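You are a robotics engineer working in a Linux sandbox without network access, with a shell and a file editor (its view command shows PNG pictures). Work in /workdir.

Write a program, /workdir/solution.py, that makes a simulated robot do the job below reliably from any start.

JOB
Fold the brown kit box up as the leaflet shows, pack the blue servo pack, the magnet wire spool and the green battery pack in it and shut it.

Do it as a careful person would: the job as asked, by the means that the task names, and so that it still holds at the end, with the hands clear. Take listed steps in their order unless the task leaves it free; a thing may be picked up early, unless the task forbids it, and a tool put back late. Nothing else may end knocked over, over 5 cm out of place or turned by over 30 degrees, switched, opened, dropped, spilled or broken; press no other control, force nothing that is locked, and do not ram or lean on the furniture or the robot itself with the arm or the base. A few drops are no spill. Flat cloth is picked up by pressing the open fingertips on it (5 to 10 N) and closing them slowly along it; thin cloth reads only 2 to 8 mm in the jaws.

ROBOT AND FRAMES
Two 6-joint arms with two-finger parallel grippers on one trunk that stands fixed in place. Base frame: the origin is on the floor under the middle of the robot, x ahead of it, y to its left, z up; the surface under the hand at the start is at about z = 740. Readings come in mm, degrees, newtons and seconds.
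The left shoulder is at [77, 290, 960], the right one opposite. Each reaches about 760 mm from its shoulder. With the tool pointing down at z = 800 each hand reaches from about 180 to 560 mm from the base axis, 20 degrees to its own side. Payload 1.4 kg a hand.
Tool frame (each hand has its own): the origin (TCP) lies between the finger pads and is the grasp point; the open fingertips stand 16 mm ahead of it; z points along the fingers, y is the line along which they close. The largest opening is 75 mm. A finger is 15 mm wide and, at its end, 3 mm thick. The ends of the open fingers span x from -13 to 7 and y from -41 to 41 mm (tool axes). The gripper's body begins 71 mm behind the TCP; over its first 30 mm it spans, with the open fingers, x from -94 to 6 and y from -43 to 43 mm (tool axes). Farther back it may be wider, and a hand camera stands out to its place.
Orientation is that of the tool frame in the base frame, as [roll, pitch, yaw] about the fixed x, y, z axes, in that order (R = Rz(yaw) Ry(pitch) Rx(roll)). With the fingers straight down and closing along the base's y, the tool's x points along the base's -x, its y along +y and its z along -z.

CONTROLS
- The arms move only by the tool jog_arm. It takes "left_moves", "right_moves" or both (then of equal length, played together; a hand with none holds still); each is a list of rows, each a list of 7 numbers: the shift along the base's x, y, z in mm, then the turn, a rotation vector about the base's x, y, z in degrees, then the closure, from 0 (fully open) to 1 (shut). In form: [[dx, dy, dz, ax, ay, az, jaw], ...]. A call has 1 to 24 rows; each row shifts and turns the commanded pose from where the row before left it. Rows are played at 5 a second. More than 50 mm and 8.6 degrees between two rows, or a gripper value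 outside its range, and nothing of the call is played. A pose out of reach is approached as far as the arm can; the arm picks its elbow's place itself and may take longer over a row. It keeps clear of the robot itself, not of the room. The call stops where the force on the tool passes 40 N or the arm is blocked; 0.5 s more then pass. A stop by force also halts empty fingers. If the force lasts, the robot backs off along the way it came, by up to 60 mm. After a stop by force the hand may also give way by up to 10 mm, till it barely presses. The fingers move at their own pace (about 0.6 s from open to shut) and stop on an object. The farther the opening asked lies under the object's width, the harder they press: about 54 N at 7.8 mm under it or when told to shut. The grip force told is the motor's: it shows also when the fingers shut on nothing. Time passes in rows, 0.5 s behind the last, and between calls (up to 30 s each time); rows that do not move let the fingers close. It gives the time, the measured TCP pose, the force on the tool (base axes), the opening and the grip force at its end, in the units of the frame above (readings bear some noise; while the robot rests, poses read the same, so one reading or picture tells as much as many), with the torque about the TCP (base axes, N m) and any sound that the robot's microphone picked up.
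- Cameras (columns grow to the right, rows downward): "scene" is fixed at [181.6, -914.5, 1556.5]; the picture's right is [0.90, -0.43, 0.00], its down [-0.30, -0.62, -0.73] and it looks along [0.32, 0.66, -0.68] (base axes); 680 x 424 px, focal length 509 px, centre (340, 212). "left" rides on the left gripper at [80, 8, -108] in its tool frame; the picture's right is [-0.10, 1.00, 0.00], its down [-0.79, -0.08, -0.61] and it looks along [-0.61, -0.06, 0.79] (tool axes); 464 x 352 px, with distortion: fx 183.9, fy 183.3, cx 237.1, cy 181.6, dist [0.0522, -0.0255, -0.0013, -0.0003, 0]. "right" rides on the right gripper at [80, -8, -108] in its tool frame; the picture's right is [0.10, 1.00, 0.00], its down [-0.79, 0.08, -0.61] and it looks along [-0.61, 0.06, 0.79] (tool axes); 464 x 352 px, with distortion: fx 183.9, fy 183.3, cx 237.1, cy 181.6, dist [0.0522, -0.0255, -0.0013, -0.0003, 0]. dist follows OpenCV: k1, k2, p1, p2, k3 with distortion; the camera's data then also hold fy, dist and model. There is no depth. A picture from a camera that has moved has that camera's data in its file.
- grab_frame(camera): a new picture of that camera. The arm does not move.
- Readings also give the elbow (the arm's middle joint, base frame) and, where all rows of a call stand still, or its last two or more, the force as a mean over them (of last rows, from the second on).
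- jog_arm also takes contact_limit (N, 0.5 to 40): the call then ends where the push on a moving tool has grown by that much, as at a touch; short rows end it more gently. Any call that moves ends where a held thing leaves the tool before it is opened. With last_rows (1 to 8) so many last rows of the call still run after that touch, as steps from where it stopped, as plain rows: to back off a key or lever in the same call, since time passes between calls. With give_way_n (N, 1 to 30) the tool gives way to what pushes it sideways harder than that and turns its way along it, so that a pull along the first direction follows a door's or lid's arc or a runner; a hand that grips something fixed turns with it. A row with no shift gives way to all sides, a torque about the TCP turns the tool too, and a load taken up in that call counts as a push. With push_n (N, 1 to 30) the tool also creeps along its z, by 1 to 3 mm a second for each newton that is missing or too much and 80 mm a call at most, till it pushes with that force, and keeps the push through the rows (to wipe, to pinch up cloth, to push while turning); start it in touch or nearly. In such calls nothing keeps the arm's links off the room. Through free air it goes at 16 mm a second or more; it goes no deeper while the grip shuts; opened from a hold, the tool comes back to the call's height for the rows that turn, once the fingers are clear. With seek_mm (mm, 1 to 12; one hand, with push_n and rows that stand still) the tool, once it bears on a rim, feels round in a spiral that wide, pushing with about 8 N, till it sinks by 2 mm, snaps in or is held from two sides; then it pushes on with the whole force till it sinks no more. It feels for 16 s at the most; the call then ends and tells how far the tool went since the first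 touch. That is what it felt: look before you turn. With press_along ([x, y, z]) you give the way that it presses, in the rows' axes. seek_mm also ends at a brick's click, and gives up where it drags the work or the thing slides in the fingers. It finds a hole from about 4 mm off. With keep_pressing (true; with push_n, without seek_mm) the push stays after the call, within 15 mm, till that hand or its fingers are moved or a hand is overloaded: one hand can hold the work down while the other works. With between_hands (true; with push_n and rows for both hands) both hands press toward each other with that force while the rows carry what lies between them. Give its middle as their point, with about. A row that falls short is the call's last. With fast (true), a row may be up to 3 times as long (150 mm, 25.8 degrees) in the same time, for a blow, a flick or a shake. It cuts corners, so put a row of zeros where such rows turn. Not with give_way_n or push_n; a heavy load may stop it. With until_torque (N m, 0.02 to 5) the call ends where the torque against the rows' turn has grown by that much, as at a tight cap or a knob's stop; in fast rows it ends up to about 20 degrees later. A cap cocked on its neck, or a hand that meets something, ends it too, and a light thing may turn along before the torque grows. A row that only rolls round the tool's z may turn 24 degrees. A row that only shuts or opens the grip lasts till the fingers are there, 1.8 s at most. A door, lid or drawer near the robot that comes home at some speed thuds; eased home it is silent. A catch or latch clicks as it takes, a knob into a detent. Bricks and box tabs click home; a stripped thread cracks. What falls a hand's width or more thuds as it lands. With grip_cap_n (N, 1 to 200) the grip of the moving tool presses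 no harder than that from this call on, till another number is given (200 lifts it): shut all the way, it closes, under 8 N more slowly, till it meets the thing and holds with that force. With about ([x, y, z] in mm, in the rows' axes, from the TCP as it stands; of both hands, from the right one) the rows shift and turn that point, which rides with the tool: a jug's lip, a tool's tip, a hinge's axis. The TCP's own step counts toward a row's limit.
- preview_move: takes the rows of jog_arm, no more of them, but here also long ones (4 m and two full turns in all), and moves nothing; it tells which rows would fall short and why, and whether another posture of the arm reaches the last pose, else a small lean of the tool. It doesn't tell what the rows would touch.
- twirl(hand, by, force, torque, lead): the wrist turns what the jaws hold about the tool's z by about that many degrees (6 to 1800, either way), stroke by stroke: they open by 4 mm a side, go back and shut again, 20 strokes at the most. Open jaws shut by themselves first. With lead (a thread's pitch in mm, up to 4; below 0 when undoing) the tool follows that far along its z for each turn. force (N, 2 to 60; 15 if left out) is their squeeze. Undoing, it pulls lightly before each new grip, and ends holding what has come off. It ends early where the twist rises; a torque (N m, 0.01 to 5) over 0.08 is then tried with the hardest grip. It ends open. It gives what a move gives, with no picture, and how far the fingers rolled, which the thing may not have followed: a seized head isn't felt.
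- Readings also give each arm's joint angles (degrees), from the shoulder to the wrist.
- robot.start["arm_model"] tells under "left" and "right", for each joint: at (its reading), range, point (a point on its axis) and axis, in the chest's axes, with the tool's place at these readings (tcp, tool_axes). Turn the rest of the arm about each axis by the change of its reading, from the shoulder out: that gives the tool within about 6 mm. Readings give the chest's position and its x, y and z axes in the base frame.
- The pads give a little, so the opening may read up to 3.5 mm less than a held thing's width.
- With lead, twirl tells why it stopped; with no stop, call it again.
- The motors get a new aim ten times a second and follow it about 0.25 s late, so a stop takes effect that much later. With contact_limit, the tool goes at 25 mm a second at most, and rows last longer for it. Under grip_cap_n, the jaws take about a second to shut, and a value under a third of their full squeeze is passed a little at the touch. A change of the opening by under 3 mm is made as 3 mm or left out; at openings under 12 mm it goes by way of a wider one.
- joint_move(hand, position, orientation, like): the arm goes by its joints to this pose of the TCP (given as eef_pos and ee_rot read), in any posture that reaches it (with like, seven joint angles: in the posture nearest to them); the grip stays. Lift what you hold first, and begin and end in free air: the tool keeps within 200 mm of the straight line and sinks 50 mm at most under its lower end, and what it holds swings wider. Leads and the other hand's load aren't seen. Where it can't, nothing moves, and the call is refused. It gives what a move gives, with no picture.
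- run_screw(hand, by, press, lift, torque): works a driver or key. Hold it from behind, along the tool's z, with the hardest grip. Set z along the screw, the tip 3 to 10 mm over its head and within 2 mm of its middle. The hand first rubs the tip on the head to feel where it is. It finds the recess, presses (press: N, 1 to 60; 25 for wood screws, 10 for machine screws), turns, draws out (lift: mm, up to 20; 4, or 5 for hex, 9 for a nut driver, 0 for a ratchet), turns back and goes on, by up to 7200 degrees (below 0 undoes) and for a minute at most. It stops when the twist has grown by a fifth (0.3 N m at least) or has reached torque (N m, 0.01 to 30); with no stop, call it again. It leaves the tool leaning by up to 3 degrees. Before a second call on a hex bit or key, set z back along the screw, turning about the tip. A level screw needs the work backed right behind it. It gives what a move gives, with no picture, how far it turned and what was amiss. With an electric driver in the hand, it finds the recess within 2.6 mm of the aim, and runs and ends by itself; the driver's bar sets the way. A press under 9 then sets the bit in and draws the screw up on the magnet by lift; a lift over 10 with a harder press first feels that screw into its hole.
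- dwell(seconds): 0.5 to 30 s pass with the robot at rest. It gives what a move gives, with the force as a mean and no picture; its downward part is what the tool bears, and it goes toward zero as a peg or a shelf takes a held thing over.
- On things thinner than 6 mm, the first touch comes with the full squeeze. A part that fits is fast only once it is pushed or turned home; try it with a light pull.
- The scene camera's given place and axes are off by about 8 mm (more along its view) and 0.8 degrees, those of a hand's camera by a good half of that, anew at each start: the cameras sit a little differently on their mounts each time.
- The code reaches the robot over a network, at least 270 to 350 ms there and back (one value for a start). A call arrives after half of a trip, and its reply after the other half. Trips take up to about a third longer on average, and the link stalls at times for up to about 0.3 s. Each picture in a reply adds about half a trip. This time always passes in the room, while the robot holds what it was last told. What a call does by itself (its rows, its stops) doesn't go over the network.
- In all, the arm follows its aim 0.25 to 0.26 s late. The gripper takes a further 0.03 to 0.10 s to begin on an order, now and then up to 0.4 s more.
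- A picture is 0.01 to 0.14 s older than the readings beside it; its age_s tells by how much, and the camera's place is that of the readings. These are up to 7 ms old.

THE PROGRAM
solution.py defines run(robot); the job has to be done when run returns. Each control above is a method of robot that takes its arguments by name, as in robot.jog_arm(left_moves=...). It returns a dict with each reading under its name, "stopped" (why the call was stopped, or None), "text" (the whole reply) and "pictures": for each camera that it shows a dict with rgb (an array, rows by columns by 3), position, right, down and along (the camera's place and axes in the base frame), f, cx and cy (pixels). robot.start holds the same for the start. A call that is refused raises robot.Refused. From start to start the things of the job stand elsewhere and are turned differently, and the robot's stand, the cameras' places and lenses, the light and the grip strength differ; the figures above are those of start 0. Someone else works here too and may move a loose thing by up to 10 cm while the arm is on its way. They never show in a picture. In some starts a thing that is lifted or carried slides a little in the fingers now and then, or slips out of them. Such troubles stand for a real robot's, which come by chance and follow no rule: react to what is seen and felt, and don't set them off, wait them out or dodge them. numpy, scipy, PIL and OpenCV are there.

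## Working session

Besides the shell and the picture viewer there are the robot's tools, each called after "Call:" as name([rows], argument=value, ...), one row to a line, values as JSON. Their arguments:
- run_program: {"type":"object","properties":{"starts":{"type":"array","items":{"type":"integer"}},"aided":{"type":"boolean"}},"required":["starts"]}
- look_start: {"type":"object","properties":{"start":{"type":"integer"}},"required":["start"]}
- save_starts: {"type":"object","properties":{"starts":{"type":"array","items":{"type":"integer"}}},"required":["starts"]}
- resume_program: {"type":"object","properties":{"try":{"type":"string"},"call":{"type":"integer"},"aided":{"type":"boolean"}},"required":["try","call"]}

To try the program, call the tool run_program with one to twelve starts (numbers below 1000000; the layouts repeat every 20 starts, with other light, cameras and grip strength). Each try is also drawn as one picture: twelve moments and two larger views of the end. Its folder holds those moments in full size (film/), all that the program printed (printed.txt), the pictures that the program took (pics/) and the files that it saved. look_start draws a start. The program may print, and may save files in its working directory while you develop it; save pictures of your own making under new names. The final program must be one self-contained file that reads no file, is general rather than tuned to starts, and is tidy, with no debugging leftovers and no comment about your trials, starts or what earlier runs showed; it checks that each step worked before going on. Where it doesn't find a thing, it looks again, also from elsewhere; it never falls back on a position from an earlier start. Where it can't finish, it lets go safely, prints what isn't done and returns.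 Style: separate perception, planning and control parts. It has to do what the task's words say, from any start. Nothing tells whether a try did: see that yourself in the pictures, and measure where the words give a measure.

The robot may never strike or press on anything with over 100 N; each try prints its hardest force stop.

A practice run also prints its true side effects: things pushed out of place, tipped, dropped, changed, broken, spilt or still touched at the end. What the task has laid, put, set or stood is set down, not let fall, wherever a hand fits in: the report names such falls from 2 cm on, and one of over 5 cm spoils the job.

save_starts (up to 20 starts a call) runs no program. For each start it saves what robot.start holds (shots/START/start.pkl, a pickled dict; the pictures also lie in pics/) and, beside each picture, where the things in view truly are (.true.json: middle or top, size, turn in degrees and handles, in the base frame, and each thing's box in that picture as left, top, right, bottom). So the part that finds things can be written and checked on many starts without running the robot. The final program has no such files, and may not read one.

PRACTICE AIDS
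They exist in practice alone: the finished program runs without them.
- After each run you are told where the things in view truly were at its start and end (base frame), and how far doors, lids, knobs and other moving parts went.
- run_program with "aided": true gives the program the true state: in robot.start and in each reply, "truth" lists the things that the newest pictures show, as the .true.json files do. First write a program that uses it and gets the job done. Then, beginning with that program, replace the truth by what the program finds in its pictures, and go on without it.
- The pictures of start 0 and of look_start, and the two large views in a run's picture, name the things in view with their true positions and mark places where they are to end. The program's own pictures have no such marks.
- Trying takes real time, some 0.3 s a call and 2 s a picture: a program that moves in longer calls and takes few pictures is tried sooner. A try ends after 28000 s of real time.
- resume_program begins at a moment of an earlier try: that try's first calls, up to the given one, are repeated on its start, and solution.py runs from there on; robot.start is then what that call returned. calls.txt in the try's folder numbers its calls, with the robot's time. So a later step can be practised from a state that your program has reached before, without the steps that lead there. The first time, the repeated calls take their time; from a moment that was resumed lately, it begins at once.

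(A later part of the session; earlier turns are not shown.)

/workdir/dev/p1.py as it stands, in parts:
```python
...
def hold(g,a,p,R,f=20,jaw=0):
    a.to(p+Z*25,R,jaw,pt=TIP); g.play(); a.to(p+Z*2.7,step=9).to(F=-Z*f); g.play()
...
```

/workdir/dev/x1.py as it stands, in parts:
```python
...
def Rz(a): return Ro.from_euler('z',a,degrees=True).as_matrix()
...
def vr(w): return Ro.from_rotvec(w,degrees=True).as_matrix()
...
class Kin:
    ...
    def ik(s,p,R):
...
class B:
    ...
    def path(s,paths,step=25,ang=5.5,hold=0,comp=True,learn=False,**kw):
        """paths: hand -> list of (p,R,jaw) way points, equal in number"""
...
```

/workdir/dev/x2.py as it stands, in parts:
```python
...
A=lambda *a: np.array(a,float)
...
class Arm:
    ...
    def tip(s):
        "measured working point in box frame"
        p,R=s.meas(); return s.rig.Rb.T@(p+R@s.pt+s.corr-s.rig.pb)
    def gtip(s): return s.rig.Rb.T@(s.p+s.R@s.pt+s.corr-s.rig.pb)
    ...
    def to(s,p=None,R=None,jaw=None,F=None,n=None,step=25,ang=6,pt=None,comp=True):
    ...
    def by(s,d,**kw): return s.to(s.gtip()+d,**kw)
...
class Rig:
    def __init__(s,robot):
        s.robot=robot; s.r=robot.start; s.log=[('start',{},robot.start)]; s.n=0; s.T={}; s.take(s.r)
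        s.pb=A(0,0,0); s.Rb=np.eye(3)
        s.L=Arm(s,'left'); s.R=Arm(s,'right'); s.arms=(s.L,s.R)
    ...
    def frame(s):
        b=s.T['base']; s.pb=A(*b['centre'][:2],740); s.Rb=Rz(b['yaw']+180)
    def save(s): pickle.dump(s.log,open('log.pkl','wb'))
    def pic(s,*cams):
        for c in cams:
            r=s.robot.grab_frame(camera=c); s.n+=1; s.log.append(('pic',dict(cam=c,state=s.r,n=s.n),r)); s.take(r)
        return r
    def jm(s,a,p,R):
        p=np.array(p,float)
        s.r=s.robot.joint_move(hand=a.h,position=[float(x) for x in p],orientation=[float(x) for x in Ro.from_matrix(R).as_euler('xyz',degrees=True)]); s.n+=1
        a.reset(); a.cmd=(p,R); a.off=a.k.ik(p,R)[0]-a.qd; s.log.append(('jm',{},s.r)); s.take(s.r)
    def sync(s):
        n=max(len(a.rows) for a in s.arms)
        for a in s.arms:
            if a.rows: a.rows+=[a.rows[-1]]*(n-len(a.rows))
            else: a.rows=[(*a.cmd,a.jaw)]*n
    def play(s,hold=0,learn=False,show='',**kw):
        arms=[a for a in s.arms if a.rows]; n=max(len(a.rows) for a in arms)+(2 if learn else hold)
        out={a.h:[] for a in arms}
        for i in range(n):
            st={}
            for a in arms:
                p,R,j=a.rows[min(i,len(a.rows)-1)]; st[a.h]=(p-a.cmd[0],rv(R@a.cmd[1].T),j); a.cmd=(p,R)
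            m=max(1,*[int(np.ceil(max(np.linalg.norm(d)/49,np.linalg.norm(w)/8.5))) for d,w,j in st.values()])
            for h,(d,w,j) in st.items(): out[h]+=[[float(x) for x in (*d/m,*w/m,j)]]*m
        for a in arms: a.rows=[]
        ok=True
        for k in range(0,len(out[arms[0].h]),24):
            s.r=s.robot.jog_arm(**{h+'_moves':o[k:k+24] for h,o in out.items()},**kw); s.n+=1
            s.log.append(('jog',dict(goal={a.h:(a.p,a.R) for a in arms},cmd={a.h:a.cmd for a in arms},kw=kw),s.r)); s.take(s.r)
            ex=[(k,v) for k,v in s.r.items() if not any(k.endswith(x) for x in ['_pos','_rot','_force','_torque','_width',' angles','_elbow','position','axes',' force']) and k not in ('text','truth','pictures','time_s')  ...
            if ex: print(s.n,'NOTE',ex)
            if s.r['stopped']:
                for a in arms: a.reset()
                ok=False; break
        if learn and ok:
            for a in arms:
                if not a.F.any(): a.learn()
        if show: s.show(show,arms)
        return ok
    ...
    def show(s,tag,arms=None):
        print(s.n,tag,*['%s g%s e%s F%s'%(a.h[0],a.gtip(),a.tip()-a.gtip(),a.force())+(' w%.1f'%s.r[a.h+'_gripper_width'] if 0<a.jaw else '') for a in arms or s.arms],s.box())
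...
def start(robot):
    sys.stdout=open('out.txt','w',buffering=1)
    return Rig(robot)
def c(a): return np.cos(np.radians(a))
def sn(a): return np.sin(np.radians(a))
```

View /workdir/start0/pics/000_scene.png

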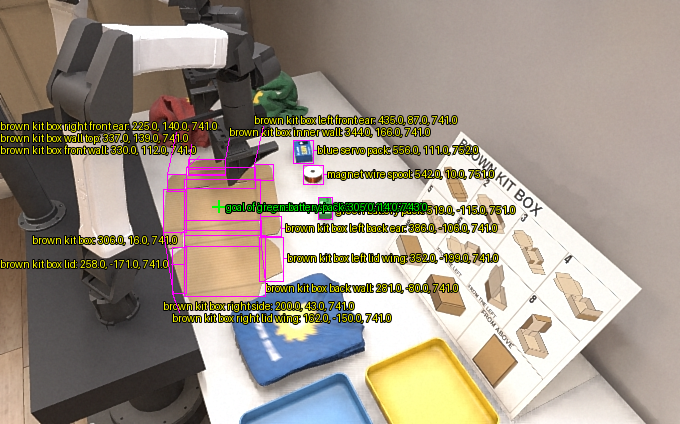

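```bash
cd /workdir && python - <<'E'
import re
s=open('dev/x2.py').read()
s=s.replace("            if ex: print(s.n,'NOTE',ex)\n","            if ex:\n                print(s.n,'NOTE',ex)\n                if s.strict and any('reach' in str(k) for k,v in ex): s.show('abort'); raise SystemExit\n")
s=s.replace("s.pb=A(0,0,0); s.Rb=np.eye(3)","s.pb=A(0,0,0); s.Rb=np.eye(3); s.strict=True")
open('dev/x2.py','w').write(s)
E
cat > dev/p2.py <<'E'
from x2 import *
X=A(1,0,0); Y=A(0,1,0); Z=A(0,0,1); O=A(0,0,0)
CT=A(4,0,16)
def along(out,cam,lean=0,roll=0):
    x=np.array(cam,float); y=np.cross(-Z,x); R=np.array([x,y,-Z]).T
    return vr(np.cross(Z,out)*lean)@vr(np.cross(Z,x)*roll)@R,np.sign(y@out)
def camside(a,out): return -X if abs(out[1])>.5 else (Y if a.h=='left' else -Y)
def begin(robot):
    g=start(robot); L,R=g.arms; L.corr=A(1,6,-1); R.corr=A(1,1,-3); return g,L,R
def fold(g,w,h,o,out,Lf,hp,hlean=25,lean=10,pre=8,th=72,t1=175,hf=20,pic=True):
    cam=camside(w,out); R,sg=along(out,cam,lean); E=o+out*Lf
    Rh=along(-out,camside(h,out),hlean)[0]
    w.to(E+out*12+Z*30,R,0,pt=A(4,sg*37.5,16)); h.to(hp+Z*30,Rh,1,pt=CT); g.play(learn=True)
    w.to(E+out*12,step=10).to(F=-Z*5,n=1); h.to(hp+Z*2.7,step=10).to(F=-Z*hf,n=3); g.sync()
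    w.to(E,n=3); g.sync(); w.to(F=-out*pre-Z*3,n=2); h.to(F=-Z*hf+out*pre*.5,n=2); g.play(hold=1,show='edge')
    d=w.tip()-E
    for t in (4,8,13,19,26,34,43,52,62,th):
        r=out*c(t)+Z*sn(t); n=-out*sn(t)+Z*c(t)
        w.to(o+d+r*Lf,F=-r*pre*(1-t/110)+n*2.5,n=1)
        if t in(13,43): g.play(show='%d'%t)
    g.play(hold=1,show='lifted')
    w.to(o+d+r*Lf+out*22+Z*6,F=O,n=2); h.to(F=-Z*hf,n=2); g.play(hold=1,show='released')
    R=along(out,cam,28)[0]; rr=Lf-14
    P=lambda t:o+Z*1.4+(out*c(t)+Z*sn(t))*rr+(out*sn(t)-Z*c(t))*3.5
    w.to(E+out*12+Z*45,R,1,pt=CT,n=4).to(E+out*8+Z*12,n=2).to(P(32),n=2)
    for t in np.linspace(32,100,6)[1:]: w.to(P(t),F=(-out*sn(t)+Z*c(t))*3,n=1)
    g.play(show='up')
    for t in np.linspace(100,t1,7)[1:]: w.to(P(t),F=(-out*sn(t)+Z*c(t))*5,n=1)
    g.play(hold=2,show='over')
    if pic: g.pic(w.h)
    for t in np.linspace(t1,75,7)[1:]: w.to(P(t),F=O,n=1)
    w.by(out*10+Z*45); g.play(show='back')
    h.to(F=O,n=2).by(Z*65); g.play()
E
cat > solution.py <<'E'
import sys; sys.path.insert(0,'/workdir/dev')
from p2 import *
def run(robot):
    g,L,R=begin(robot)
    try:
        g.jm(L,[400,200,920],Rz(-60)@D); g.jm(R,[330,-160,900],Rz(60)@D)
        g.pic('scene'); g.frame()
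        L.to(A(140,20,110),along(X,Y,10)[0]); g.play(); g.pic('left')
        fold(g,L,R,A(84,10,0),X,49.5,A(-45,0,0)); g.pic('left'); g.frame(); g.show('far')
        fold(g,R,L,A(-84,-10,0),-X,49.5,A(45,0,0)); g.pic('left','scene'); g.frame(); g.show('near')
    except SystemExit: pass
    finally: g.save()
E
cat > o <<'E'
#!/bin/bash
cat $(ls -d /workdir/runs/*|tail -${1:-1}|head -1)/out.txt
E
chmod +x o
```

```text
(no output)
```

Call:
run_program(starts=[15], aided=true)

```text
start 15: the program ran to its end; ended at 6 s after 4 calls; force stops 0; side effects: none; picture: runs/018_start15/film.png
truly, at the start (base frame, mm): brown kit box middle [370.0, 62.0, 741.0], turned -179.0 degrees; blue servo pack middle [599.0, 108.0, 752.0], turned 80.0 degrees; brown kit box inside top [370.0, 60.0, 743.0], turned -179.0 degrees; magnet wire spool middle [598.0, -19.0, 751.0], turned 16.0 degrees; green battery pack middle [564.0, -115.0, 751.0], turned -117.0 degrees; brown kit box right lid wing middle [276.0, -137.0, 741.0], turned to 0.0 degrees (shut 90.0, open 0.0); brown kit box right front ear middle [259.0, 160.0, 741.0], turned to -0.0 degrees (shut 90.0, open 0.0); brown kit box front wall middle [368.0, 161.0, 741.0], turned to -0.0 degrees (shut 90.0, open 0.0); brown kit box lid middle [374.0, -132.0, 741.0], turned to 0.0 degrees (shut 90.0, open 0.0); brown kit box wall top middle [367.0, 189.0, 741.0], turned to -0.0 degrees (shut 90.0, open 0.0); brown kit box right side middle [261.0, 59.0, 741.0], turned to -0.0 degrees (shut 90.0, open 0.0); brown kit box right back ear middle [264.0, -39.0, 741.0], turned to 0.0 degrees (shut 90.0, open 0.0); brown kit box inner wall middle [367.0, 216.0, 741.0], turned to 0.0 degrees (shut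 90.0, open 0.0); brown kit box back wall middle [372.0, -38.0, 741.0], turned to -0.0 degrees (shut 90.0, open 0.0); brown kit box lid flap middle [376.0, -221.0, 741.0], turned to 0.0 degrees (shut 90.0, open 0.0); brown kit box left lid wing middle [472.0, -133.0, 741.0], turned to 0.0 degrees (shut 90.0, open 0.0)
truly, at the end (base frame, mm): brown kit box middle [370.0, 62.0, 741.0], turned -179.0 degrees; blue servo pack middle [599.0, 108.0, 752.0], turned 80.0 degrees; brown kit box inside top [370.0, 60.0, 743.0], turned -179.0 degrees; magnet wire spool middle [598.0, -19.0, 751.0], turned 16.0 degrees; green battery pack middle [564.0, -115.0, 751.0], turned -117.0 degrees; brown kit box left front ear middle [476.0, 164.0, 741.0], turned to -0.0 degrees (shut 90.0, open 0.0); brown kit box left side middle [479.0, 64.0, 741.0], turned to -0.0 degrees (shut 90.0, open 0.0); brown kit box lid middle [374.0, -132.0, 741.0], turned to 0.0 degrees (shut 90.0, open 0.0); brown kit box right lid wing middle [276.0, -137.0, 741.0], turned to 0.0 degrees (shut 90.0, open 0.0); brown kit box front wall middle [368.0, 161.0, 741.0], turned to -0.0 degrees (shut 90.0, open 0.0); brown kit box lid flap middle [376.0, -221.0, 741.0], turned to 0.0 degrees (shut 90.0, open 0.0); brown kit box wall top middle [367.0, 189.0, 741.0], turned to -0.0 degrees (shut 90.0, open 0.0); brown kit box inner wall middle [367.0, 216.0, 741.0], turned to 0.0 degrees (shut 90.0, open 0.0); brown kit box left back ear middle [481.0, -35.0, 741.0], turned to 0.0 degrees (shut 90.0, open 0.0); brown kit box back wall middle [372.0, -38.0, 741.0], turned to -0.0 degrees (shut 90.0, open 0.0); brown kit box right back ear middle [264.0, -39.0, 741.0], turned to 0.0 degrees (shut 90.0, open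 0.0)
truly, parts that move: brown kit box right lid wing turns from 90 (shut) to 0 (open) degrees: 0 at the start, 0 to 0 on the way, 0 at the end; brown kit box right front ear turns from 90 (shut) to 0 (open) degrees: -0 at the start, -0 to -0 on the way, -0 at the end; brown kit box front wall turns from 90 (shut) to 0 (open) degrees: -0 at the start, -0 to -0 on the way, -0 at the end; brown kit box lid turns from 90 (shut) to 0 (open) degrees: 0 at the start, 0 to 0 on the way, 0 at the end; brown kit box wall top turns from 90 (shut) to 0 (open) degrees: -0 at the start, -0 to -0 on the way, -0 at the end; brown kit box right side turns from 90 (shut) to 0 (open) degrees: -0 at the start, -0 to -0 on the way, -0 at the end; brown kit box right back ear turns from 90 (shut) to 0 (open) degrees: 0 at the start, 0 to 0 on the way, 0 at the end; brown kit box inner wall turns from 90 (shut) to 0 (open) degrees: 0 at the start, 0 to 0 on the way, 0 at the end
```

```bash
cd /workdir && ./o
```

```text
UNREACH left [508.6  78.4 851. ] [ 29.   76.6  13.8  98.3  85.  -60.4]
4 NOTE [('left hand out of reach, approached as far as the arm can', 'row 6 (row 6: joint 4 at its end (1 is at the shoulder); short by 11.0 mm and 2.0 degrees)')]
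4 abort l g[140.  20. 110.] e[-37.3  37.8  21.8] F[-7.5  4.6 -1.6] r g[ -46.8 -219.1  162.9] e[ 4.7  0.1 -0.7] F[0.3 0.1 0.9] B[0. 0. 1.] -179.0/0 
```

```bash
cd /workdir && cat > dev/p2.py <<'E'
from x2 import *
X=A(1,0,0); Y=A(0,1,0); Z=A(0,0,1); O=A(0,0,0)
CT=A(4,0,16)
def along(out,cam,lean=0,roll=0):
    x=np.array(cam,float); y=np.cross(-Z,x); R=np.array([x,y,-Z]).T
    return vr(np.cross(Z,out)*lean)@vr(np.cross(Z,x)*roll)@R
def camside(a,out): return -X if abs(out[1])>.5 else (Y if a.h=='left' else -Y)
def begin(robot):
    g=start(robot); L,R=g.arms; L.corr=A(1,6,-1); R.corr=A(1,1,-3); return g,L,R
def fold(g,w,h,o,out,Lf,hp,R,Rh,pre=8,th=72,t1=175,hf=20,pic=True):
    E=o+out*(Lf+3)
    w.to(E+out*12+Z*30,R,1,pt=CT); h.to(hp+Z*30,Rh,1,pt=CT); g.play(learn=True)
    w.to(E+out*12,step=10).to(F=-Z*5,n=1); h.to(hp+Z*2.7,step=10).to(F=-Z*hf,n=3); g.sync()
    w.to(E,n=3); g.sync(); w.to(F=-out*pre-Z*3,n=2); h.to(F=-Z*hf+out*pre*.5,n=2); g.play(hold=1,show='edge')
    d=w.tip()-(o+out*Lf)
    for t in (4,8,13,19,26,34,43,52,62,th):
        r=out*c(t)+Z*sn(t); n=-out*sn(t)+Z*c(t)
        w.to(o+d+r*Lf,F=-r*pre*(1-t/110)+n*2.5,n=1)
        if t in(13,43): g.play(show='%d'%t)
    g.play(hold=1,show='lifted')
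    w.to(o+d+r*Lf+out*22+Z*10,F=O,n=2); h.to(F=-Z*hf,n=2); g.play(hold=1,show='released')
    def P(t,dd=14):
        e=o+Z*1.4+(out*c(t)+Z*sn(t))*Lf+(out*sn(t)-Z*c(t))*1.4
        if t<90: return e+out*3-Z*dd
        return e-(out*c(t)+Z*sn(t))*dd+out*3*sn(t)
    w.to(E+out*10+Z*45,n=2).to(E+out*8+Z*12,n=2).to(P(32),n=2)
    for t in np.linspace(32,100,6)[1:]: w.to(P(t),F=-out*3+Z*c(t)*2,n=1)
    g.play(show='up')
    for t in np.linspace(100,t1,7)[1:]: w.to(P(t),F=(-out*sn(t)+Z*c(t))*5,n=1)
    g.play(hold=2,show='over')
    if pic: g.pic(w.h)
    for t in np.linspace(t1,75,7)[1:]: w.to(P(t),F=O,n=1)
    w.by(out*10+Z*45); g.play(show='back')
    h.to(F=O,n=2).by(Z*65); g.play()
E
cat > solution.py <<'E'
import sys; sys.path.insert(0,'/workdir/dev')
from p2 import *
def run(robot):
    g,L,R=begin(robot)
    try:
        g.jm(L,[400,200,920],Rz(-60)@D); g.jm(R,[330,-160,900],Rz(60)@D)
        g.pic('scene'); g.frame()
        L.to(A(120,20,90),along(X,Y,0,20),pt=CT); g.play(); g.pic('left')
        fold(g,L,R,A(84,10,0),X,49.5,A(-45,0,0),along(X,Y,2,20),along(-X,-Y,30,10)); g.pic('left'); g.frame(); g.show('far')
        R.to(A(-120,0,80),along(-X,-Y,0,10)); g.play()
        fold(g,R,L,A(-84,-10,0),-X,49.5,A(45,0,0),along(-X,-Y,5,10),along(X,Y,18,20)); g.pic('left','scene'); g.frame(); g.show('near')
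    except SystemExit: pass
    finally: g.save()
E
cat > dev/chk.py <<'E'
from p2 import *
pb=A(370,62,740); Rb=Rz(1)
for h,p,R in [('left',A(148,10,0),along(X,Y,2,20)),('left',A(120,20,90),along(X,Y,0,20)),('left',A(45,0,60),along(X,Y,18,20)),('right',A(-45,0,0),along(-X,-Y,30,10)),('right',A(-148,0,0),along(-X,-Y,5,10))]:
    print(h,Kin(h).ik(pb+Rb@(p-R@CT),Rb@R))
E
cd dev && python chk.py
```

```text
left (array([ 24.2,  64.4,  56.2,  52.4,  71.1, -63.3]), np.True_)
left (array([ 24.8,  47.3,  67.5,  56.2,  72.1, -62.7]), np.True_)
left (array([ 28. ,  53.1,  65.9,  66.6,  63.9, -59.2]), np.True_)
right (array([ 65.5,  44.3, 104.4,   7.9, 111.7, -32.7]), np.True_)
right (array([ 68.8,  40.8, 102.3,  25.7,  90.8, -22.7]), np.True_)
```

Call:
run_program(starts=[15], aided=true)

```text
start 15: the program ran to its end; ended at 37 s after 20 calls; force stops 0; side effects: kit box is still touched; picture: runs/019_start15/film.png
truly, at the start (base frame, mm): brown kit box middle [370.0, 62.0, 741.0], turned -179.0 degrees; blue servo pack middle [599.0, 108.0, 752.0], turned 80.0 degrees; brown kit box inside top [370.0, 60.0, 743.0], turned -179.0 degrees; magnet wire spool middle [598.0, -19.0, 751.0], turned 16.0 degrees; green battery pack middle [564.0, -115.0, 751.0], turned -117.0 degrees; brown kit box right lid wing middle [276.0, -137.0, 741.0], turned to 0.0 degrees (shut 90.0, open 0.0); brown kit box right front ear middle [259.0, 160.0, 741.0], turned to -0.0 degrees (shut 90.0, open 0.0); brown kit box front wall middle [368.0, 161.0, 741.0], turned to -0.0 degrees (shut 90.0, open 0.0); brown kit box lid middle [374.0, -132.0, 741.0], turned to 0.0 degrees (shut 90.0, open 0.0); brown kit box wall top middle [367.0, 189.0, 741.0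], turned to -0.0 degrees (shut 90.0, open 0.0); brown kit box right side middle [261.0, 59.0, 741.0], turned to -0.0 degrees (shut 90.0, open 0.0); brown kit box right back ear middle [264.0, -39.0, 741.0], turned to 0.0 degrees (shut 90.0, open 0.0); brown kit box inner wall middle [367.0, 216.0, 741.0], turned to 0.0 degrees (shut 90.0, open 0.0); brown kit box back wall middle [372.0, -38.0, 741.0], turned to -0.0 degrees (shut 90.0, open 0.0); brown kit box lid flap middle [376.0, -221.0, 741.0], turned to 0.0 degrees (shut 90.0, open 0.0); brown kit box left lid wing middle [472.0, -133.0, 741.0], turned to 0.0 degrees (shut 90.0, open 0.0)
truly, at the end (base frame, mm): brown kit box middle [370.0, 62.0, 741.0], turned -179.0 degrees; blue servo pack middle [599.0, 108.0, 752.0], turned 80.0 degrees; brown kit box inside top [370.0, 60.0, 743.0], turned -179.0 degrees; magnet wire spool middle [598.0, -19.0, 751.0], turned 16.0 degrees; green battery pack middle [564.0, -115.0, 751.0], turned -117.0 degrees; brown kit box right side middle [262.0, 59.0, 742.0], turned to 0.1 degrees (shut 90.0, open 0.0); brown kit box left side middle [479.0, 64.0, 742.0], turned to 0.0 degrees (shut 90.0, open 0.0); brown kit box right back ear middle [264.0, -39.0, 742.0], turned to 0.1 degrees (shut 90.0, open 0.0); brown kit box back wall middle [373.0, -38.0, 742.0], turned to 0.0 degrees (shut 90.0, open 0.0); brown kit box front wall middle [368.0, 161.0, 742.0], turned to 0.0 degrees (shut 90.0, open 0.0); brown kit box left back ear middle [481.0, -35.0, 742.0], turned to 0.1 degrees (shut 90.0, open 0.0); brown kit box left front ear middle [477.0, 164.0, 742.0], turned to 0.1 degrees (shut 90.0, open 0.0); brown kit box right front ear middle [260.0, 160.0, 742.0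], turned to 0.0 degrees (shut 90.0, open 0.0); brown kit box wall top middle [368.0, 189.0, 742.0], turned to -0.0 degrees (shut 90.0, open 0.0); brown kit box inner wall middle [367.0, 216.0, 742.0], turned to -0.0 degrees (shut 90.0, open 0.0); brown kit box right lid wing middle [276.0, -137.0, 742.0], turned to 0.0 degrees (shut 90.0, open 0.0)
truly, parts that move: brown kit box right lid wing turns from 90 (shut) to 0 (open) degrees: 0 at the start, 0 to 0 on the way, 0 at the end; brown kit box right front ear turns from 90 (shut) to 0 (open) degrees: -0 at the start, -0 to -0 on the way, 0 at the end; brown kit box front wall turns from 90 (shut) to 0 (open) degrees: -0 at the start, -0 to -0 on the way, 0 at the end; brown kit box lid turns from 90 (shut) to 0 (open) degrees: 0 at the start, -0.1 to 0 on the way, -0.1 at the end; brown kit box wall top turns from 90 (shut) to 0 (open) degrees: -0 at the start, -0 to -0 on the way, -0 at the end; brown kit box right side turns from 90 (shut) to 0 (open) degrees: -0 at the start, -0 to 0.1 on the way, 0.1 at the end; brown kit box right back ear turns from 90 (shut) to 0 (open) degrees: 0 at the start, 0 to 0.1 on the way, 0.1 at the end; brown kit box inner wall turns from 90 (shut) to 0 (open) degrees: 0 at the start, 0 to 0 on the way, -0 at the end
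```

```bash
cd /workdir && ./o
```

```text
7 edge l g[136.5  10.    0. ] e[-2.2 -1.8  0.8] F[ 9.1 -0.6  2.3] w0.0 r g[-45.   -0.    2.7] e[-3.9 -3.8 -2.8] F[-7.3  1.  23.8] w0.0 B[-0. -1.  1.] -179.0/0 
8 13 l g[133.1   8.2  12. ] e[-2.3 -0.4 -7.3] F[11.5 -2.7 -2.4] w0.0 B[-0. -1.  1.] -179.0/0 ls=3
9 43 l g[121.    8.2  34.6] e[-43.2   7.5 -20.4] F[ 6.3 -2.  -1.3] w0.0 B[-0. -1.  1.] -179.0/0 
10 lifted l g[100.1   8.2  47.9] e[-28.2   5.1 -16.4] F[ 6.  -2.8 -1.5] w0.0 B[-0. -1.  1.] -179.0/0 
11 released l g[122.1   8.2  57.9] e[ 0.2 -3.6  4.4] F[-4.4  1.8  0.4] w0.0 r g[-45.   -0.    2.7] e[-5.  -4.4 -3.7] F[-3.9 -1.  24.8] w0.0 B[-0. -1.  1.] -179.0/0 
12 up l g[82.2 10.  36.6] e[-24.5   3.8 -11.6] F[ 5.3 -1.9 -1.7] w0.0 B[-0. -1.  1.] -179.0/0 
13 over l g[49.  10.   5.9] e[-26.2  13.5  -3.5] F[ 2.8  0.7 13.4] w0.0 B[-0. -1.  1.] -179.0/0 
15 back l g[111.2  10.   79.9] e[ 3.3 -1.7  3.7] F[ 0.5 -0.  -1.9] w0.0 B[-0. -1.  1.] -179.0/0 
17 far l g[111.2  10.   79.9] e[ 0.8 -0.2  3.6] F[-1.3 -0.5 -1.7] w0.0 r g[-45.   -0.   67.7] e[3.7 4.6 4.7] F[-0.1 -1.5 -1.6] w0.0 B[0. 0. 1.] -179.0/0 
20 NOTE [('right hand out of reach, approached as far as the arm can', "row 4 (row 4: the arm would meet the robot's body; short by 6.0 mm and 1.0 degrees)")]
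20 abort l g[45.   0.   2.7] e[ 1.2 -0.9 -0.5] F[-0.4  1.3  8.8] w0.0 r g[-136.5  -10.     0. ] e[-14.   -5.2   1.2] F[-1.3 -1.3  8.4] w0.0 B[0. 0. 1.] -179.0/0 
```

```bash
cd /workdir && cat >> dev/p2.py <<'E'
def trial(g,w,h,o,out,Lf,lean,roll,pre,hf=25,ts=(3,6,10,15,21,28),tan=2.0,stepwise=False,name='left side'):
    cam=camside(w,out); R=along(out,cam,lean,roll); sg=np.sign(R[:,1]@out); E=o+out*Lf
    w.to(E+out*12+Z*25,R,0,pt=A(4,sg*37.5,16)); g.play(learn=True)
    w.to(E+out*12,step=10).to(F=-Z*5,n=1).to(E,n=3); g.sync(); w.to(F=-out*pre-Z*3,n=3); h.to(F=-Z*hf+out*pre*.6,n=3); g.play(hold=1,show='edge %d %d %d'%(lean,roll,pre))
    d=w.tip()-E
    for t in ts:
        r=out*c(t)+Z*sn(t); n=-out*sn(t)+Z*c(t)
        w.to(o+d+r*Lf,F=-r*pre+n*tan*min(1,t/10),n=1)
        if stepwise:
            g.play(show='%d'%t)
            if (w.tip()-w.gtip())@out<-12: break
    if not stepwise: g.play(show='lifted')
    ok=g.seen.get(name,{}).get('now',0)>12
    if not ok: w.to(F=O,n=2).by(Z*15); h.to(F=-Z*hf,n=2); g.play()
    return ok,d
E
cat > solution.py <<'E'
import sys; sys.path.insert(0,'/workdir/dev')
from p2 import *
def run(robot):
    g,L,R=begin(robot)
    try:
        g.jm(L,[400,200,920],Rz(-60)@D); g.jm(R,[330,-160,900],Rz(60)@D)
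        g.pic('scene'); g.frame()
        L.to(A(120,20,90),along(X,Y,0,20),pt=CT); g.play(); g.pic('left')
        R.to(A(-45,0,30),along(-X,-Y,30,10),1,pt=CT); g.play(); R.to(A(-45,0,2.7),step=10).to(F=-Z*25,n=3); g.play()
        for lean,roll,pre,sw in [(10,22,9,True),(10,22,9,False),(10,22,14,False),(10,22,20,False)]:
            ok,d=trial(g,L,R,A(84,10,0),X,49.5,lean,roll,pre,stepwise=sw)
            if ok: break
        g.pic('left')
    except SystemExit: pass
    finally: g.save()
E
cd dev; python - <<'E'
from p2 import *
pb=A(370,62,740); Rb=Rz(1)
for p in [A(146,10,0),A(146,10,25),A(125,10,30)]:
  R=along(X,Y,10,22); print(Kin('left').ik(pb+Rb@(p-R@A(4,np.sign(R[:,1]@X)*37.5,16)),Rb@R))
E
```

```text
(array([ 24.1,  62.1,  59.9,  57.2,  66. , -62.8]), np.True_)
(array([ 24.1,  60. ,  58.1,  61.1,  66. , -62.8]), np.True_)
(array([ 25.2,  54.2,  68. ,  56.5,  66. , -61.6]), np.True_)
```

Call:
run_program(starts=[15], aided=true)

```text
start 15: the program ran to its end; ended at 53 s after 29 calls; force stops 0; side effects: kit box is still touched; picture: runs/020_start15/film.png
truly, at the start (base frame, mm): brown kit box middle [370.0, 62.0, 741.0], turned -179.0 degrees; blue servo pack middle [599.0, 108.0, 752.0], turned 80.0 degrees; brown kit box inside top [370.0, 60.0, 743.0], turned -179.0 degrees; magnet wire spool middle [598.0, -19.0, 751.0], turned 16.0 degrees; green battery pack middle [564.0, -115.0, 751.0], turned -117.0 degrees; brown kit box right lid wing middle [276.0, -137.0, 741.0], turned to 0.0 degrees (shut 90.0, open 0.0); brown kit box right front ear middle [259.0, 160.0, 741.0], turned to -0.0 degrees (shut 90.0, open 0.0); brown kit box front wall middle [368.0, 161.0, 741.0], turned to -0.0 degrees (shut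 90.0, open 0.0); brown kit box lid middle [374.0, -132.0, 741.0], turned to 0.0 degrees (shut 90.0, open 0.0); brown kit box wall top middle [367.0, 189.0, 741.0], turned to -0.0 degrees (shut 90.0, open 0.0); brown kit box right side middle [261.0, 59.0, 741.0], turned to -0.0 degrees (shut 90.0, open 0.0); brown kit box right back ear middle [264.0, -39.0, 741.0], turned to 0.0 degrees (shut 90.0, open 0.0); brown kit box inner wall middle [367.0, 216.0, 741.0], turned to 0.0 degrees (shut 90.0, open 0.0); brown kit box back wall middle [372.0, -38.0, 741.0], turned to -0.0 degrees (shut 90.0, open 0.0); brown kit box lid flap middle [376.0, -221.0, 741.0], turned to 0.0 degrees (shut 90.0, open 0.0); brown kit box left lid wing middle [472.0, -133.0, 741.0], turned to 0.0 degrees (shut 90.0, open 0.0)
truly, at the end (base frame, mm): brown kit box middle [241.0, 40.0, 741.0], turned -161.0 degrees; blue servo pack middle [599.0, 108.0, 752.0], turned 80.0 degrees; brown kit box inside top [242.0, 38.0, 743.0], turned -161.0 degrees; magnet wire spool middle [598.0, -19.0, 751.0], turned 16.0 degrees; green battery pack middle [564.0, -115.0, 751.0], turned -117.0 degrees; brown kit box left side middle [344.0, 74.0, 742.0], turned to 0.5 degrees (shut 90.0, open 0.0); brown kit box left back ear middle [376.0, -19.0, 742.0], turned to 0.3 degrees (shut 90.0, open 0.0); brown kit box left front ear middle [312.0, 170.0, 742.0], turned to 0.2 degrees (shut 90.0, open 0.0); brown kit box back wall middle [273.0, -54.0, 741.0], turned to 0.1 degrees (shut 90.0, open 0.0); brown kit box front wall middle [209.0, 134.0, 742.0], turned to 0.1 degrees (shut 90.0, open 0.0); brown kit box wall top middle [200.0, 160.0, 742.0], turned to 0.0 degrees (shut 90.0, open 0.0); brown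 kit box inner wall middle [191.0, 186.0, 742.0], turned to 0.0 degrees (shut 90.0, open 0.0); brown kit box right side middle [138.0, 5.0, 742.0], turned to 0.3 degrees (shut 90.0, open 0.0); brown kit box left lid wing middle [397.0, -115.0, 742.0], turned to 0.1 degrees (shut 90.0, open 0.0); brown kit box right back ear middle [170.0, -89.0, 742.0], turned to 0.3 degrees (shut 90.0, open 0.0); brown kit box lid middle [303.0, -143.0, 742.0], turned to -0.1 degrees (shut 90.0, open 0.0)
truly, parts that move: brown kit box right lid wing turns from 90 (shut) to 0 (open) degrees: 0 at the start, 0 to 0 on the way, 0 at the end; brown kit box right front ear turns from 90 (shut) to 0 (open) degrees: -0 at the start, -0 to 0.1 on the way, 0.1 at the end; brown kit box front wall turns from 90 (shut) to 0 (open) degrees: -0 at the start, -0 to 0.2 on the way, 0.1 at the end; brown kit box lid turns from 90 (shut) to 0 (open) degrees: 0 at the start, -0.1 to 0 on the way, -0.1 at the end; brown kit box wall top turns from 90 (shut) to 0 (open) degrees: -0 at the start, -0 to -0 on the way, 0 at the end; brown kit box right side turns from 90 (shut) to 0 (open) degrees: -0 at the start, -0 to 0.3 on the way, 0.3 at the end; brown kit box right back ear turns from 90 (shut) to 0 (open) degrees: 0 at the start, 0 to 0.3 on the way, 0.3 at the end; brown kit box inner wall turns from 90 (shut) to 0 (open) degrees: 0 at the start, 0 to 0 on the way, 0 at the end
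```

```bash
cd /workdir && ./o
```

```text
9 edge 10 22 9 l g[133.5  10.    0. ] e[-5.6 -0.7  0.8] F[7.7 1.  4.3] r g[-45.   -0.    2.7] e[-5.3 -7.6 -6.9] F[-9.7  0.1 29.5] w0.0 B[-0. -1.  1.] -179.0/0 
10 3 l g[127.9   9.3   3.3] e[ 0.1 -0.4 -1.5] F[10.9 -0.6  0.1] B[-0. -1.  1.] -179.0/0 
11 6 l g[127.6   9.3   5.9] e[ 0.1 -0.4 -3.7] F[14.5 -1.4 -1.9] B[-0. -1.  1.] -179.0/0 
12 10 l g[127.2   9.3   9.3] e[ 0.4 -0.4 -7. ] F[13.2 -1.5 -2.6] B[-0. -1.  1.] -179.0/0 
13 15 l g[126.2   9.3  13.6] e[ 1.1 -0.3 -9.4] F[13.8 -1.6 -2.2] B[-0. -1.  1.] -179.0/0 ls=2
14 21 l g[124.6   9.3  18.5] e[  2.6  -0.4 -12. ] F[14.3 -1.5 -2.4] B[-0. -1.  1.] -179.0/0 ls=5
15 28 l g[122.1   9.3  24. ] e[  4.5  -0.3 -15.6] F[12.8 -0.2 -2.7] B[-0. -1.  1.] -179.0/0 ls=7
18 edge 10 22 9 l g[133.5  10.    0. ] e[-5.5 -1.9  1. ] F[ 8.  -0.   4.9] r g[-45.   -0.    2.7] e[-5.1 -7.  -6.5] F[-8.9 -0.5 27.7] w0.0 B[-0. -1.  1.] -179.0/0 
19 lifted l g[122.2   8.1  24.3] e[  4.8  -0.2 -15.1] F[13.9 -1.  -3.8] B[-0. -1.  1.] -179.0/0 ls=8
22 edge 10 22 14 l g[133.5  10.    0. ] e[-7.5 -2.2  0.3] F[12.9  0.4  5.5] r g[-45.   -0.    2.7] e[-3.2 -5.5 -4.3] F[-12.7  -0.8  28.5] w0.0 B[-0. -1.  1.] -179.0/0 
23 lifted l g[120.2   7.8  23.5] e[  5.1  -0.3 -20.4] F[17.9 -0.6 -1.7] B[-0. -1.  1.] -179.0/0 ls=2
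26 NOTE [('stopped', 'stopped in row 14 (left hand): the arm was blocked (hand on something outside); the commanded pose is now the measured one'), ('stops so far', 1), ('stopped in row 14 (left hand)', 'the arm was blocked (hand on something outside); the commanded pose is now the measured one')]
26 edge 10 22 20 l g[129.5   9.8   1.6] e[0. 0. 0.] F[1.3 0.2 1.8] r g[-46.5  -3.7   3.1] e[0. 0. 0.] F[-2.2 -0.9  4.1] w0.0 B[-0. -1.  1.] -179.0/0 
27 NOTE [('stops so far', 1)]
27 lifted l g[123.7   9.8  24.8] e[-96.3  15.  -23.3] F[ 7.6 -1.1  2.7] B[-94.2 -12.4   2. ] -167.0/0 
28 NOTE [('stops so far', 1)]
```

```bash
cd /workdir && python - <<'E'
s=open('dev/p2.py').read()
i=s.index('def fold('); j=s.index('def trial(')
s=s[:i]+'''def hold(g,h,hp,Rh,hf=22):
    h.to(hp+Z*30,Rh,1,pt=CT); g.play(); h.to(hp+Z*2.7,step=10).to(F=-Z*hf,n=3); g.play()
def unhold(g,h,up=65): h.to(F=O,n=2).by(Z*up); g.play()
def poke(g,w,h,o,out,Lf,lean=10,roll=0,pre=10,T=5,th=65,cam=None):
    R=along(out,camside(w,out) if cam is None else cam,lean,roll); sg=np.sign(R[:,1]@out); E=o+out*Lf; Fh=g.Rb.T@h.F
    w.to(E+out*12+Z*25,R,0,pt=A(4,sg*37.5,16)); g.play(learn=True)
    w.to(E+out*12,step=10).to(F=-Z*5,n=1).to(E,n=3); g.sync(); w.to(F=-out*pre-Z*3,n=3); h.to(F=Fh+out*pre*.6,n=3); g.play(show='edge')
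    d=w.tip()-E
    for t in (3,6,10,15,21,28,36,45,55,th):
        r=out*c(t)+Z*sn(t); n=-out*sn(t)+Z*c(t)
        w.to(o+d+r*Lf,F=-r*pre*(1-t/150)+n*T*min(1,t/8),n=1)
        if t in (15,36): g.play(show='%d'%t)
    g.play(show='lifted')
    w.to(o+d+r*Lf+out*22+Z*10,F=O,n=2); h.to(F=Fh,n=2); g.play(hold=1,show='released')
def over(g,w,o,out,Lf,R,t0=30,t1=175,f=5):
    E=o+out*(Lf+3)
    def P(t,dd=14):
        e=o+Z*1.4+(out*c(t)+Z*sn(t))*Lf+(out*sn(t)-Z*c(t))*1.4
        if t<90: return e+out*3-Z*dd
        return e-(out*c(t)+Z*sn(t))*dd+out*3*sn(t)
    w.to(E+out*6+Z*55,R,1,pt=CT,n=4).to(E+out*6+Z*10,n=3).to(P(t0),n=2)
    for t in np.linspace(t0,100,6)[1:]: w.to(P(t),F=(-out*sn(t)+Z*c(t))*f*.6,n=1)
    g.play(show='up')
    for t in np.linspace(100,t1,7)[1:]:
        w.to(P(t),F=(-out*sn(t)+Z*c(t))*f,n=1)
        if 130<t<140: g.play(show='140')
    g.play(hold=2,show='over')
    g.pic(w.h)
    for t in np.linspace(t1,75,7)[1:]: w.to(P(t),F=O,n=1)
    w.by(out*10+Z*45); g.play(show='back')
'''
open('dev/p2.py','w').write(s)
s=open('dev/x2.py').read()
s=s.replace("and 'joints allow' not in k]","and 'joints allow' not in k and 'so far' not in k]").replace("any('reach' in str(k) for k,v in ex)","any('reach' in k or 'stopped' in k for k,v in ex)")
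open('dev/x2.py','w').write(s)
E
cat > solution.py <<'E'
import sys; sys.path.insert(0,'/workdir/dev')
from p2 import *
def run(robot):
    g,L,R=begin(robot)
    try:
        g.jm(L,[400,200,920],Rz(-60)@D); g.jm(R,[330,-160,900],Rz(60)@D)
        g.pic('scene'); g.frame()
        L.to(A(120,20,90),along(X,Y,0,20),pt=CT); g.play(); g.pic('left')
        hold(g,R,A(-45,0,0),along(-X,-Y,30,10))
        poke(g,L,R,A(84,10,0),X,49.5,10,22)
        over(g,L,A(84,10,0),X,49.5,along(X,Y,8,20)); unhold(g,R); g.pic('left'); g.frame(); g.show('far')
        R.to(A(-110,0,70),along(-X,-Y,0,10)); g.play(); g.pic('right')
        hold(g,L,A(35,0,0),along(X,Y,18,20))
        poke(g,R,L,A(-84,-10,0),-X,49.5,8,10)
        over(g,R,A(-84,-10,0),-X,49.5,along(-X,-Y,0,10)); unhold(g,L); g.pic('left','scene'); g.frame(); g.show('near')
    except SystemExit: pass
    finally: g.save()
E
```

```text
(no output)
```

Call:
run_program(starts=[15], aided=true)

```text
start 15: the program ran to its end; ended at 41 s after 24 calls; force stops 0; side effects: none; picture: runs/021_start15/film.png
truly, at the start (base frame, mm): brown kit box middle [370.0, 62.0, 741.0], turned -179.0 degrees; blue servo pack middle [599.0, 108.0, 752.0], turned 80.0 degrees; brown kit box inside top [370.0, 60.0, 743.0], turned -179.0 degrees; magnet wire spool middle [598.0, -19.0, 751.0], turned 16.0 degrees; green battery pack middle [564.0, -115.0, 751.0], turned -117.0 degrees; brown kit box right lid wing middle [276.0, -137.0, 741.0], turned to 0.0 degrees (shut 90.0, open 0.0); brown kit box right front ear middle [259.0, 160.0, 741.0], turned to -0.0 degrees (shut 90.0, open 0.0); brown kit box front wall middle [368.0, 161.0, 741.0], turned to -0.0 degrees (shut 90.0, open 0.0); brown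 kit box lid middle [374.0, -132.0, 741.0], turned to 0.0 degrees (shut 90.0, open 0.0); brown kit box wall top middle [367.0, 189.0, 741.0], turned to -0.0 degrees (shut 90.0, open 0.0); brown kit box right side middle [261.0, 59.0, 741.0], turned to -0.0 degrees (shut 90.0, open 0.0); brown kit box right back ear middle [264.0, -39.0, 741.0], turned to 0.0 degrees (shut 90.0, open 0.0); brown kit box inner wall middle [367.0, 216.0, 741.0], turned to 0.0 degrees (shut 90.0, open 0.0); brown kit box back wall middle [372.0, -38.0, 741.0], turned to -0.0 degrees (shut 90.0, open 0.0); brown kit box lid flap middle [376.0, -221.0, 741.0], turned to 0.0 degrees (shut 90.0, open 0.0); brown kit box left lid wing middle [472.0, -133.0, 741.0], turned to 0.0 degrees (shut 90.0, open 0.0)
truly, at the end (base frame, mm): brown kit box middle [370.0, 62.0, 741.0], turned -179.0 degrees; blue servo pack middle [599.0, 108.0, 752.0], turned 80.0 degrees; brown kit box inside top [370.0, 60.0, 743.0], turned -179.0 degrees; magnet wire spool middle [598.0, -19.0, 751.0], turned 16.0 degrees; green battery pack middle [564.0, -115.0, 751.0], turned -117.0 degrees; brown kit box left side middle [461.0, 63.0, 765.0], turned to 73.2 degrees (shut 90.0, open 0.0); brown kit box right side middle [262.0, 59.0, 742.0], turned to 0.1 degrees (shut 90.0, open 0.0); brown kit box left back ear middle [464.0, -35.0, 765.0], turned to -1.2 degrees (shut 90.0, open 0.0); brown kit box left front ear middle [460.0, 164.0, 765.0], turned to -1.2 degrees (shut 90.0, open 0.0); brown kit box back wall middle [372.0, -38.0, 742.0], turned to 0.1 degrees (shut 90.0, open 0.0); brown kit box front wall middle [368.0, 161.0, 742.0], turned to 0.0 degrees (shut 90.0, open 0.0); brown kit box right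 back ear middle [264.0, -39.0, 742.0], turned to 0.1 degrees (shut 90.0, open 0.0); brown kit box right front ear middle [260.0, 160.0, 742.0], turned to 0.0 degrees (shut 90.0, open 0.0); brown kit box wall top middle [368.0, 189.0, 742.0], turned to -0.0 degrees (shut 90.0, open 0.0); brown kit box inner wall middle [367.0, 216.0, 742.0], turned to -0.0 degrees (shut 90.0, open 0.0); brown kit box lid middle [374.0, -132.0, 742.0], turned to -0.1 degrees (shut 90.0, open 0.0)
truly, parts that move: brown kit box right lid wing turns from 90 (shut) to 0 (open) degrees: 0 at the start, 0 to 0 on the way, 0 at the end; brown kit box right front ear turns from 90 (shut) to 0 (open) degrees: -0 at the start, -0 to -0 on the way, 0 at the end; brown kit box front wall turns from 90 (shut) to 0 (open) degrees: -0 at the start, -0 to -0 on the way, 0 at the end; brown kit box lid turns from 90 (shut) to 0 (open) degrees: 0 at the start, -0.1 to 0 on the way, -0.1 at the end; brown kit box wall top turns from 90 (shut) to 0 (open) degrees: -0 at the start, -0 to -0 on the way, -0 at the end; brown kit box right side turns from 90 (shut) to 0 (open) degrees: -0 at the start, -0 to 0.1 on the way, 0.1 at the end; brown kit box right back ear turns from 90 (shut) to 0 (open) degrees: 0 at the start, 0 to 0.1 on the way, 0.1 at the end; brown kit box inner wall turns from 90 (shut) to 0 (open) degrees: 0 at the start, 0 to 0 on the way, -0 at the end
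```

```bash
cd /workdir && ./o
```

```text
9 edge l g[133.5  10.    0. ] e[-3.4 -1.3  1. ] F[10.3  0.3  6.4] r g[-45.   -0.    2.7] e[-3.2 -4.4 -3. ] F[-7.5 -0.6 24.6] w0.0 B[-0. -1.  1.] -179.0/0 
10 15 l g[128.4   8.7  13.8] e[-1.6 -0.4 -2.8] F[14.3 -1.1 -2.6] B[-0. -1.  1.] -179.0/0 ls=10
11 36 l g[120.6   8.7  30.1] e[ 3.1 -0.3 -8.7] F[14.5 -1.6 -2.3] B[-0. -1.  1.] -179.0/0 ls=23
12 lifted l g[101.5   8.7  45.9] e[-55.4   9.6 -25.7] F[ 5.2 -2.  -1.9] B[-0. -1.  1.] -179.0/0 ls=10
13 released l g[123.5   8.7  55.9] e[ 3.6 -4.6  3.2] F[-5.   2.7  0.8] r g[-45.   -0.    2.7] e[-5.5 -6.  -4.4] F[-4.2 -0.7 26.3] w0.0 B[-0. -1.  1.] -179.0/0 ls=10
14 up l g[82.2 10.  36.6] e[21.7  0.1  4.8] F[10.1 -0.2  2. ] w0.0 B[0. 0. 1.] -179.0/0 ls=67
15 140 l g[60.8 10.  26.4] e[7.6 0.4 1.8] F[ 6.1 -0.9  2. ] w0.0 B[0. 0. 1.] -179.0/0 ls=121
16 over l g[49.  10.   5.9] e[22.5 -2.5  7.4] F[ 2.4  1.6 10.5] w0.0 B[0. 0. 1.] -179.0/0 ls=135 lfe=-3 lbe=-3
18 back l g[111.2  10.   79.9] e[ 2.8 -1.2  2. ] F[-7.6  3.1 -0.4] w0.0 B[0. 0. 1.] -179.0/0 ls=73 lfe=-1 lbe=-1
20 far l g[111.2  10.   79.9] e[0.1 0.2 0.4] F[-7.1  3.  -0.4] w0.0 r g[-45.   -0.   67.7] e[2.7 4.1 4.5] F[-0.4 -0.3 -2.2] w0.0 B[0. 0. 1.] -179.0/0 ls=73 lfe=-1 lbe=-1
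24 NOTE [('left hand out of reach, approached as far as the arm can', 'row 1 (row 1: the arm would meet the other arm; short by 9.0 mm and 1.0 degrees)')]
24 abort l g[35.  -0.   2.7] e[ 0.3 -1.2 20.4] F[0.5 0.1 0.5] w0.0 r g[-110.    0.   70.] e[-0.8 -1.5 -0. ] F[-3.3 -4.8 -0.1] w0.0 B[0. 0. 1.] -179.0/0 ls=73 lbe=-1 lfe=-1
```

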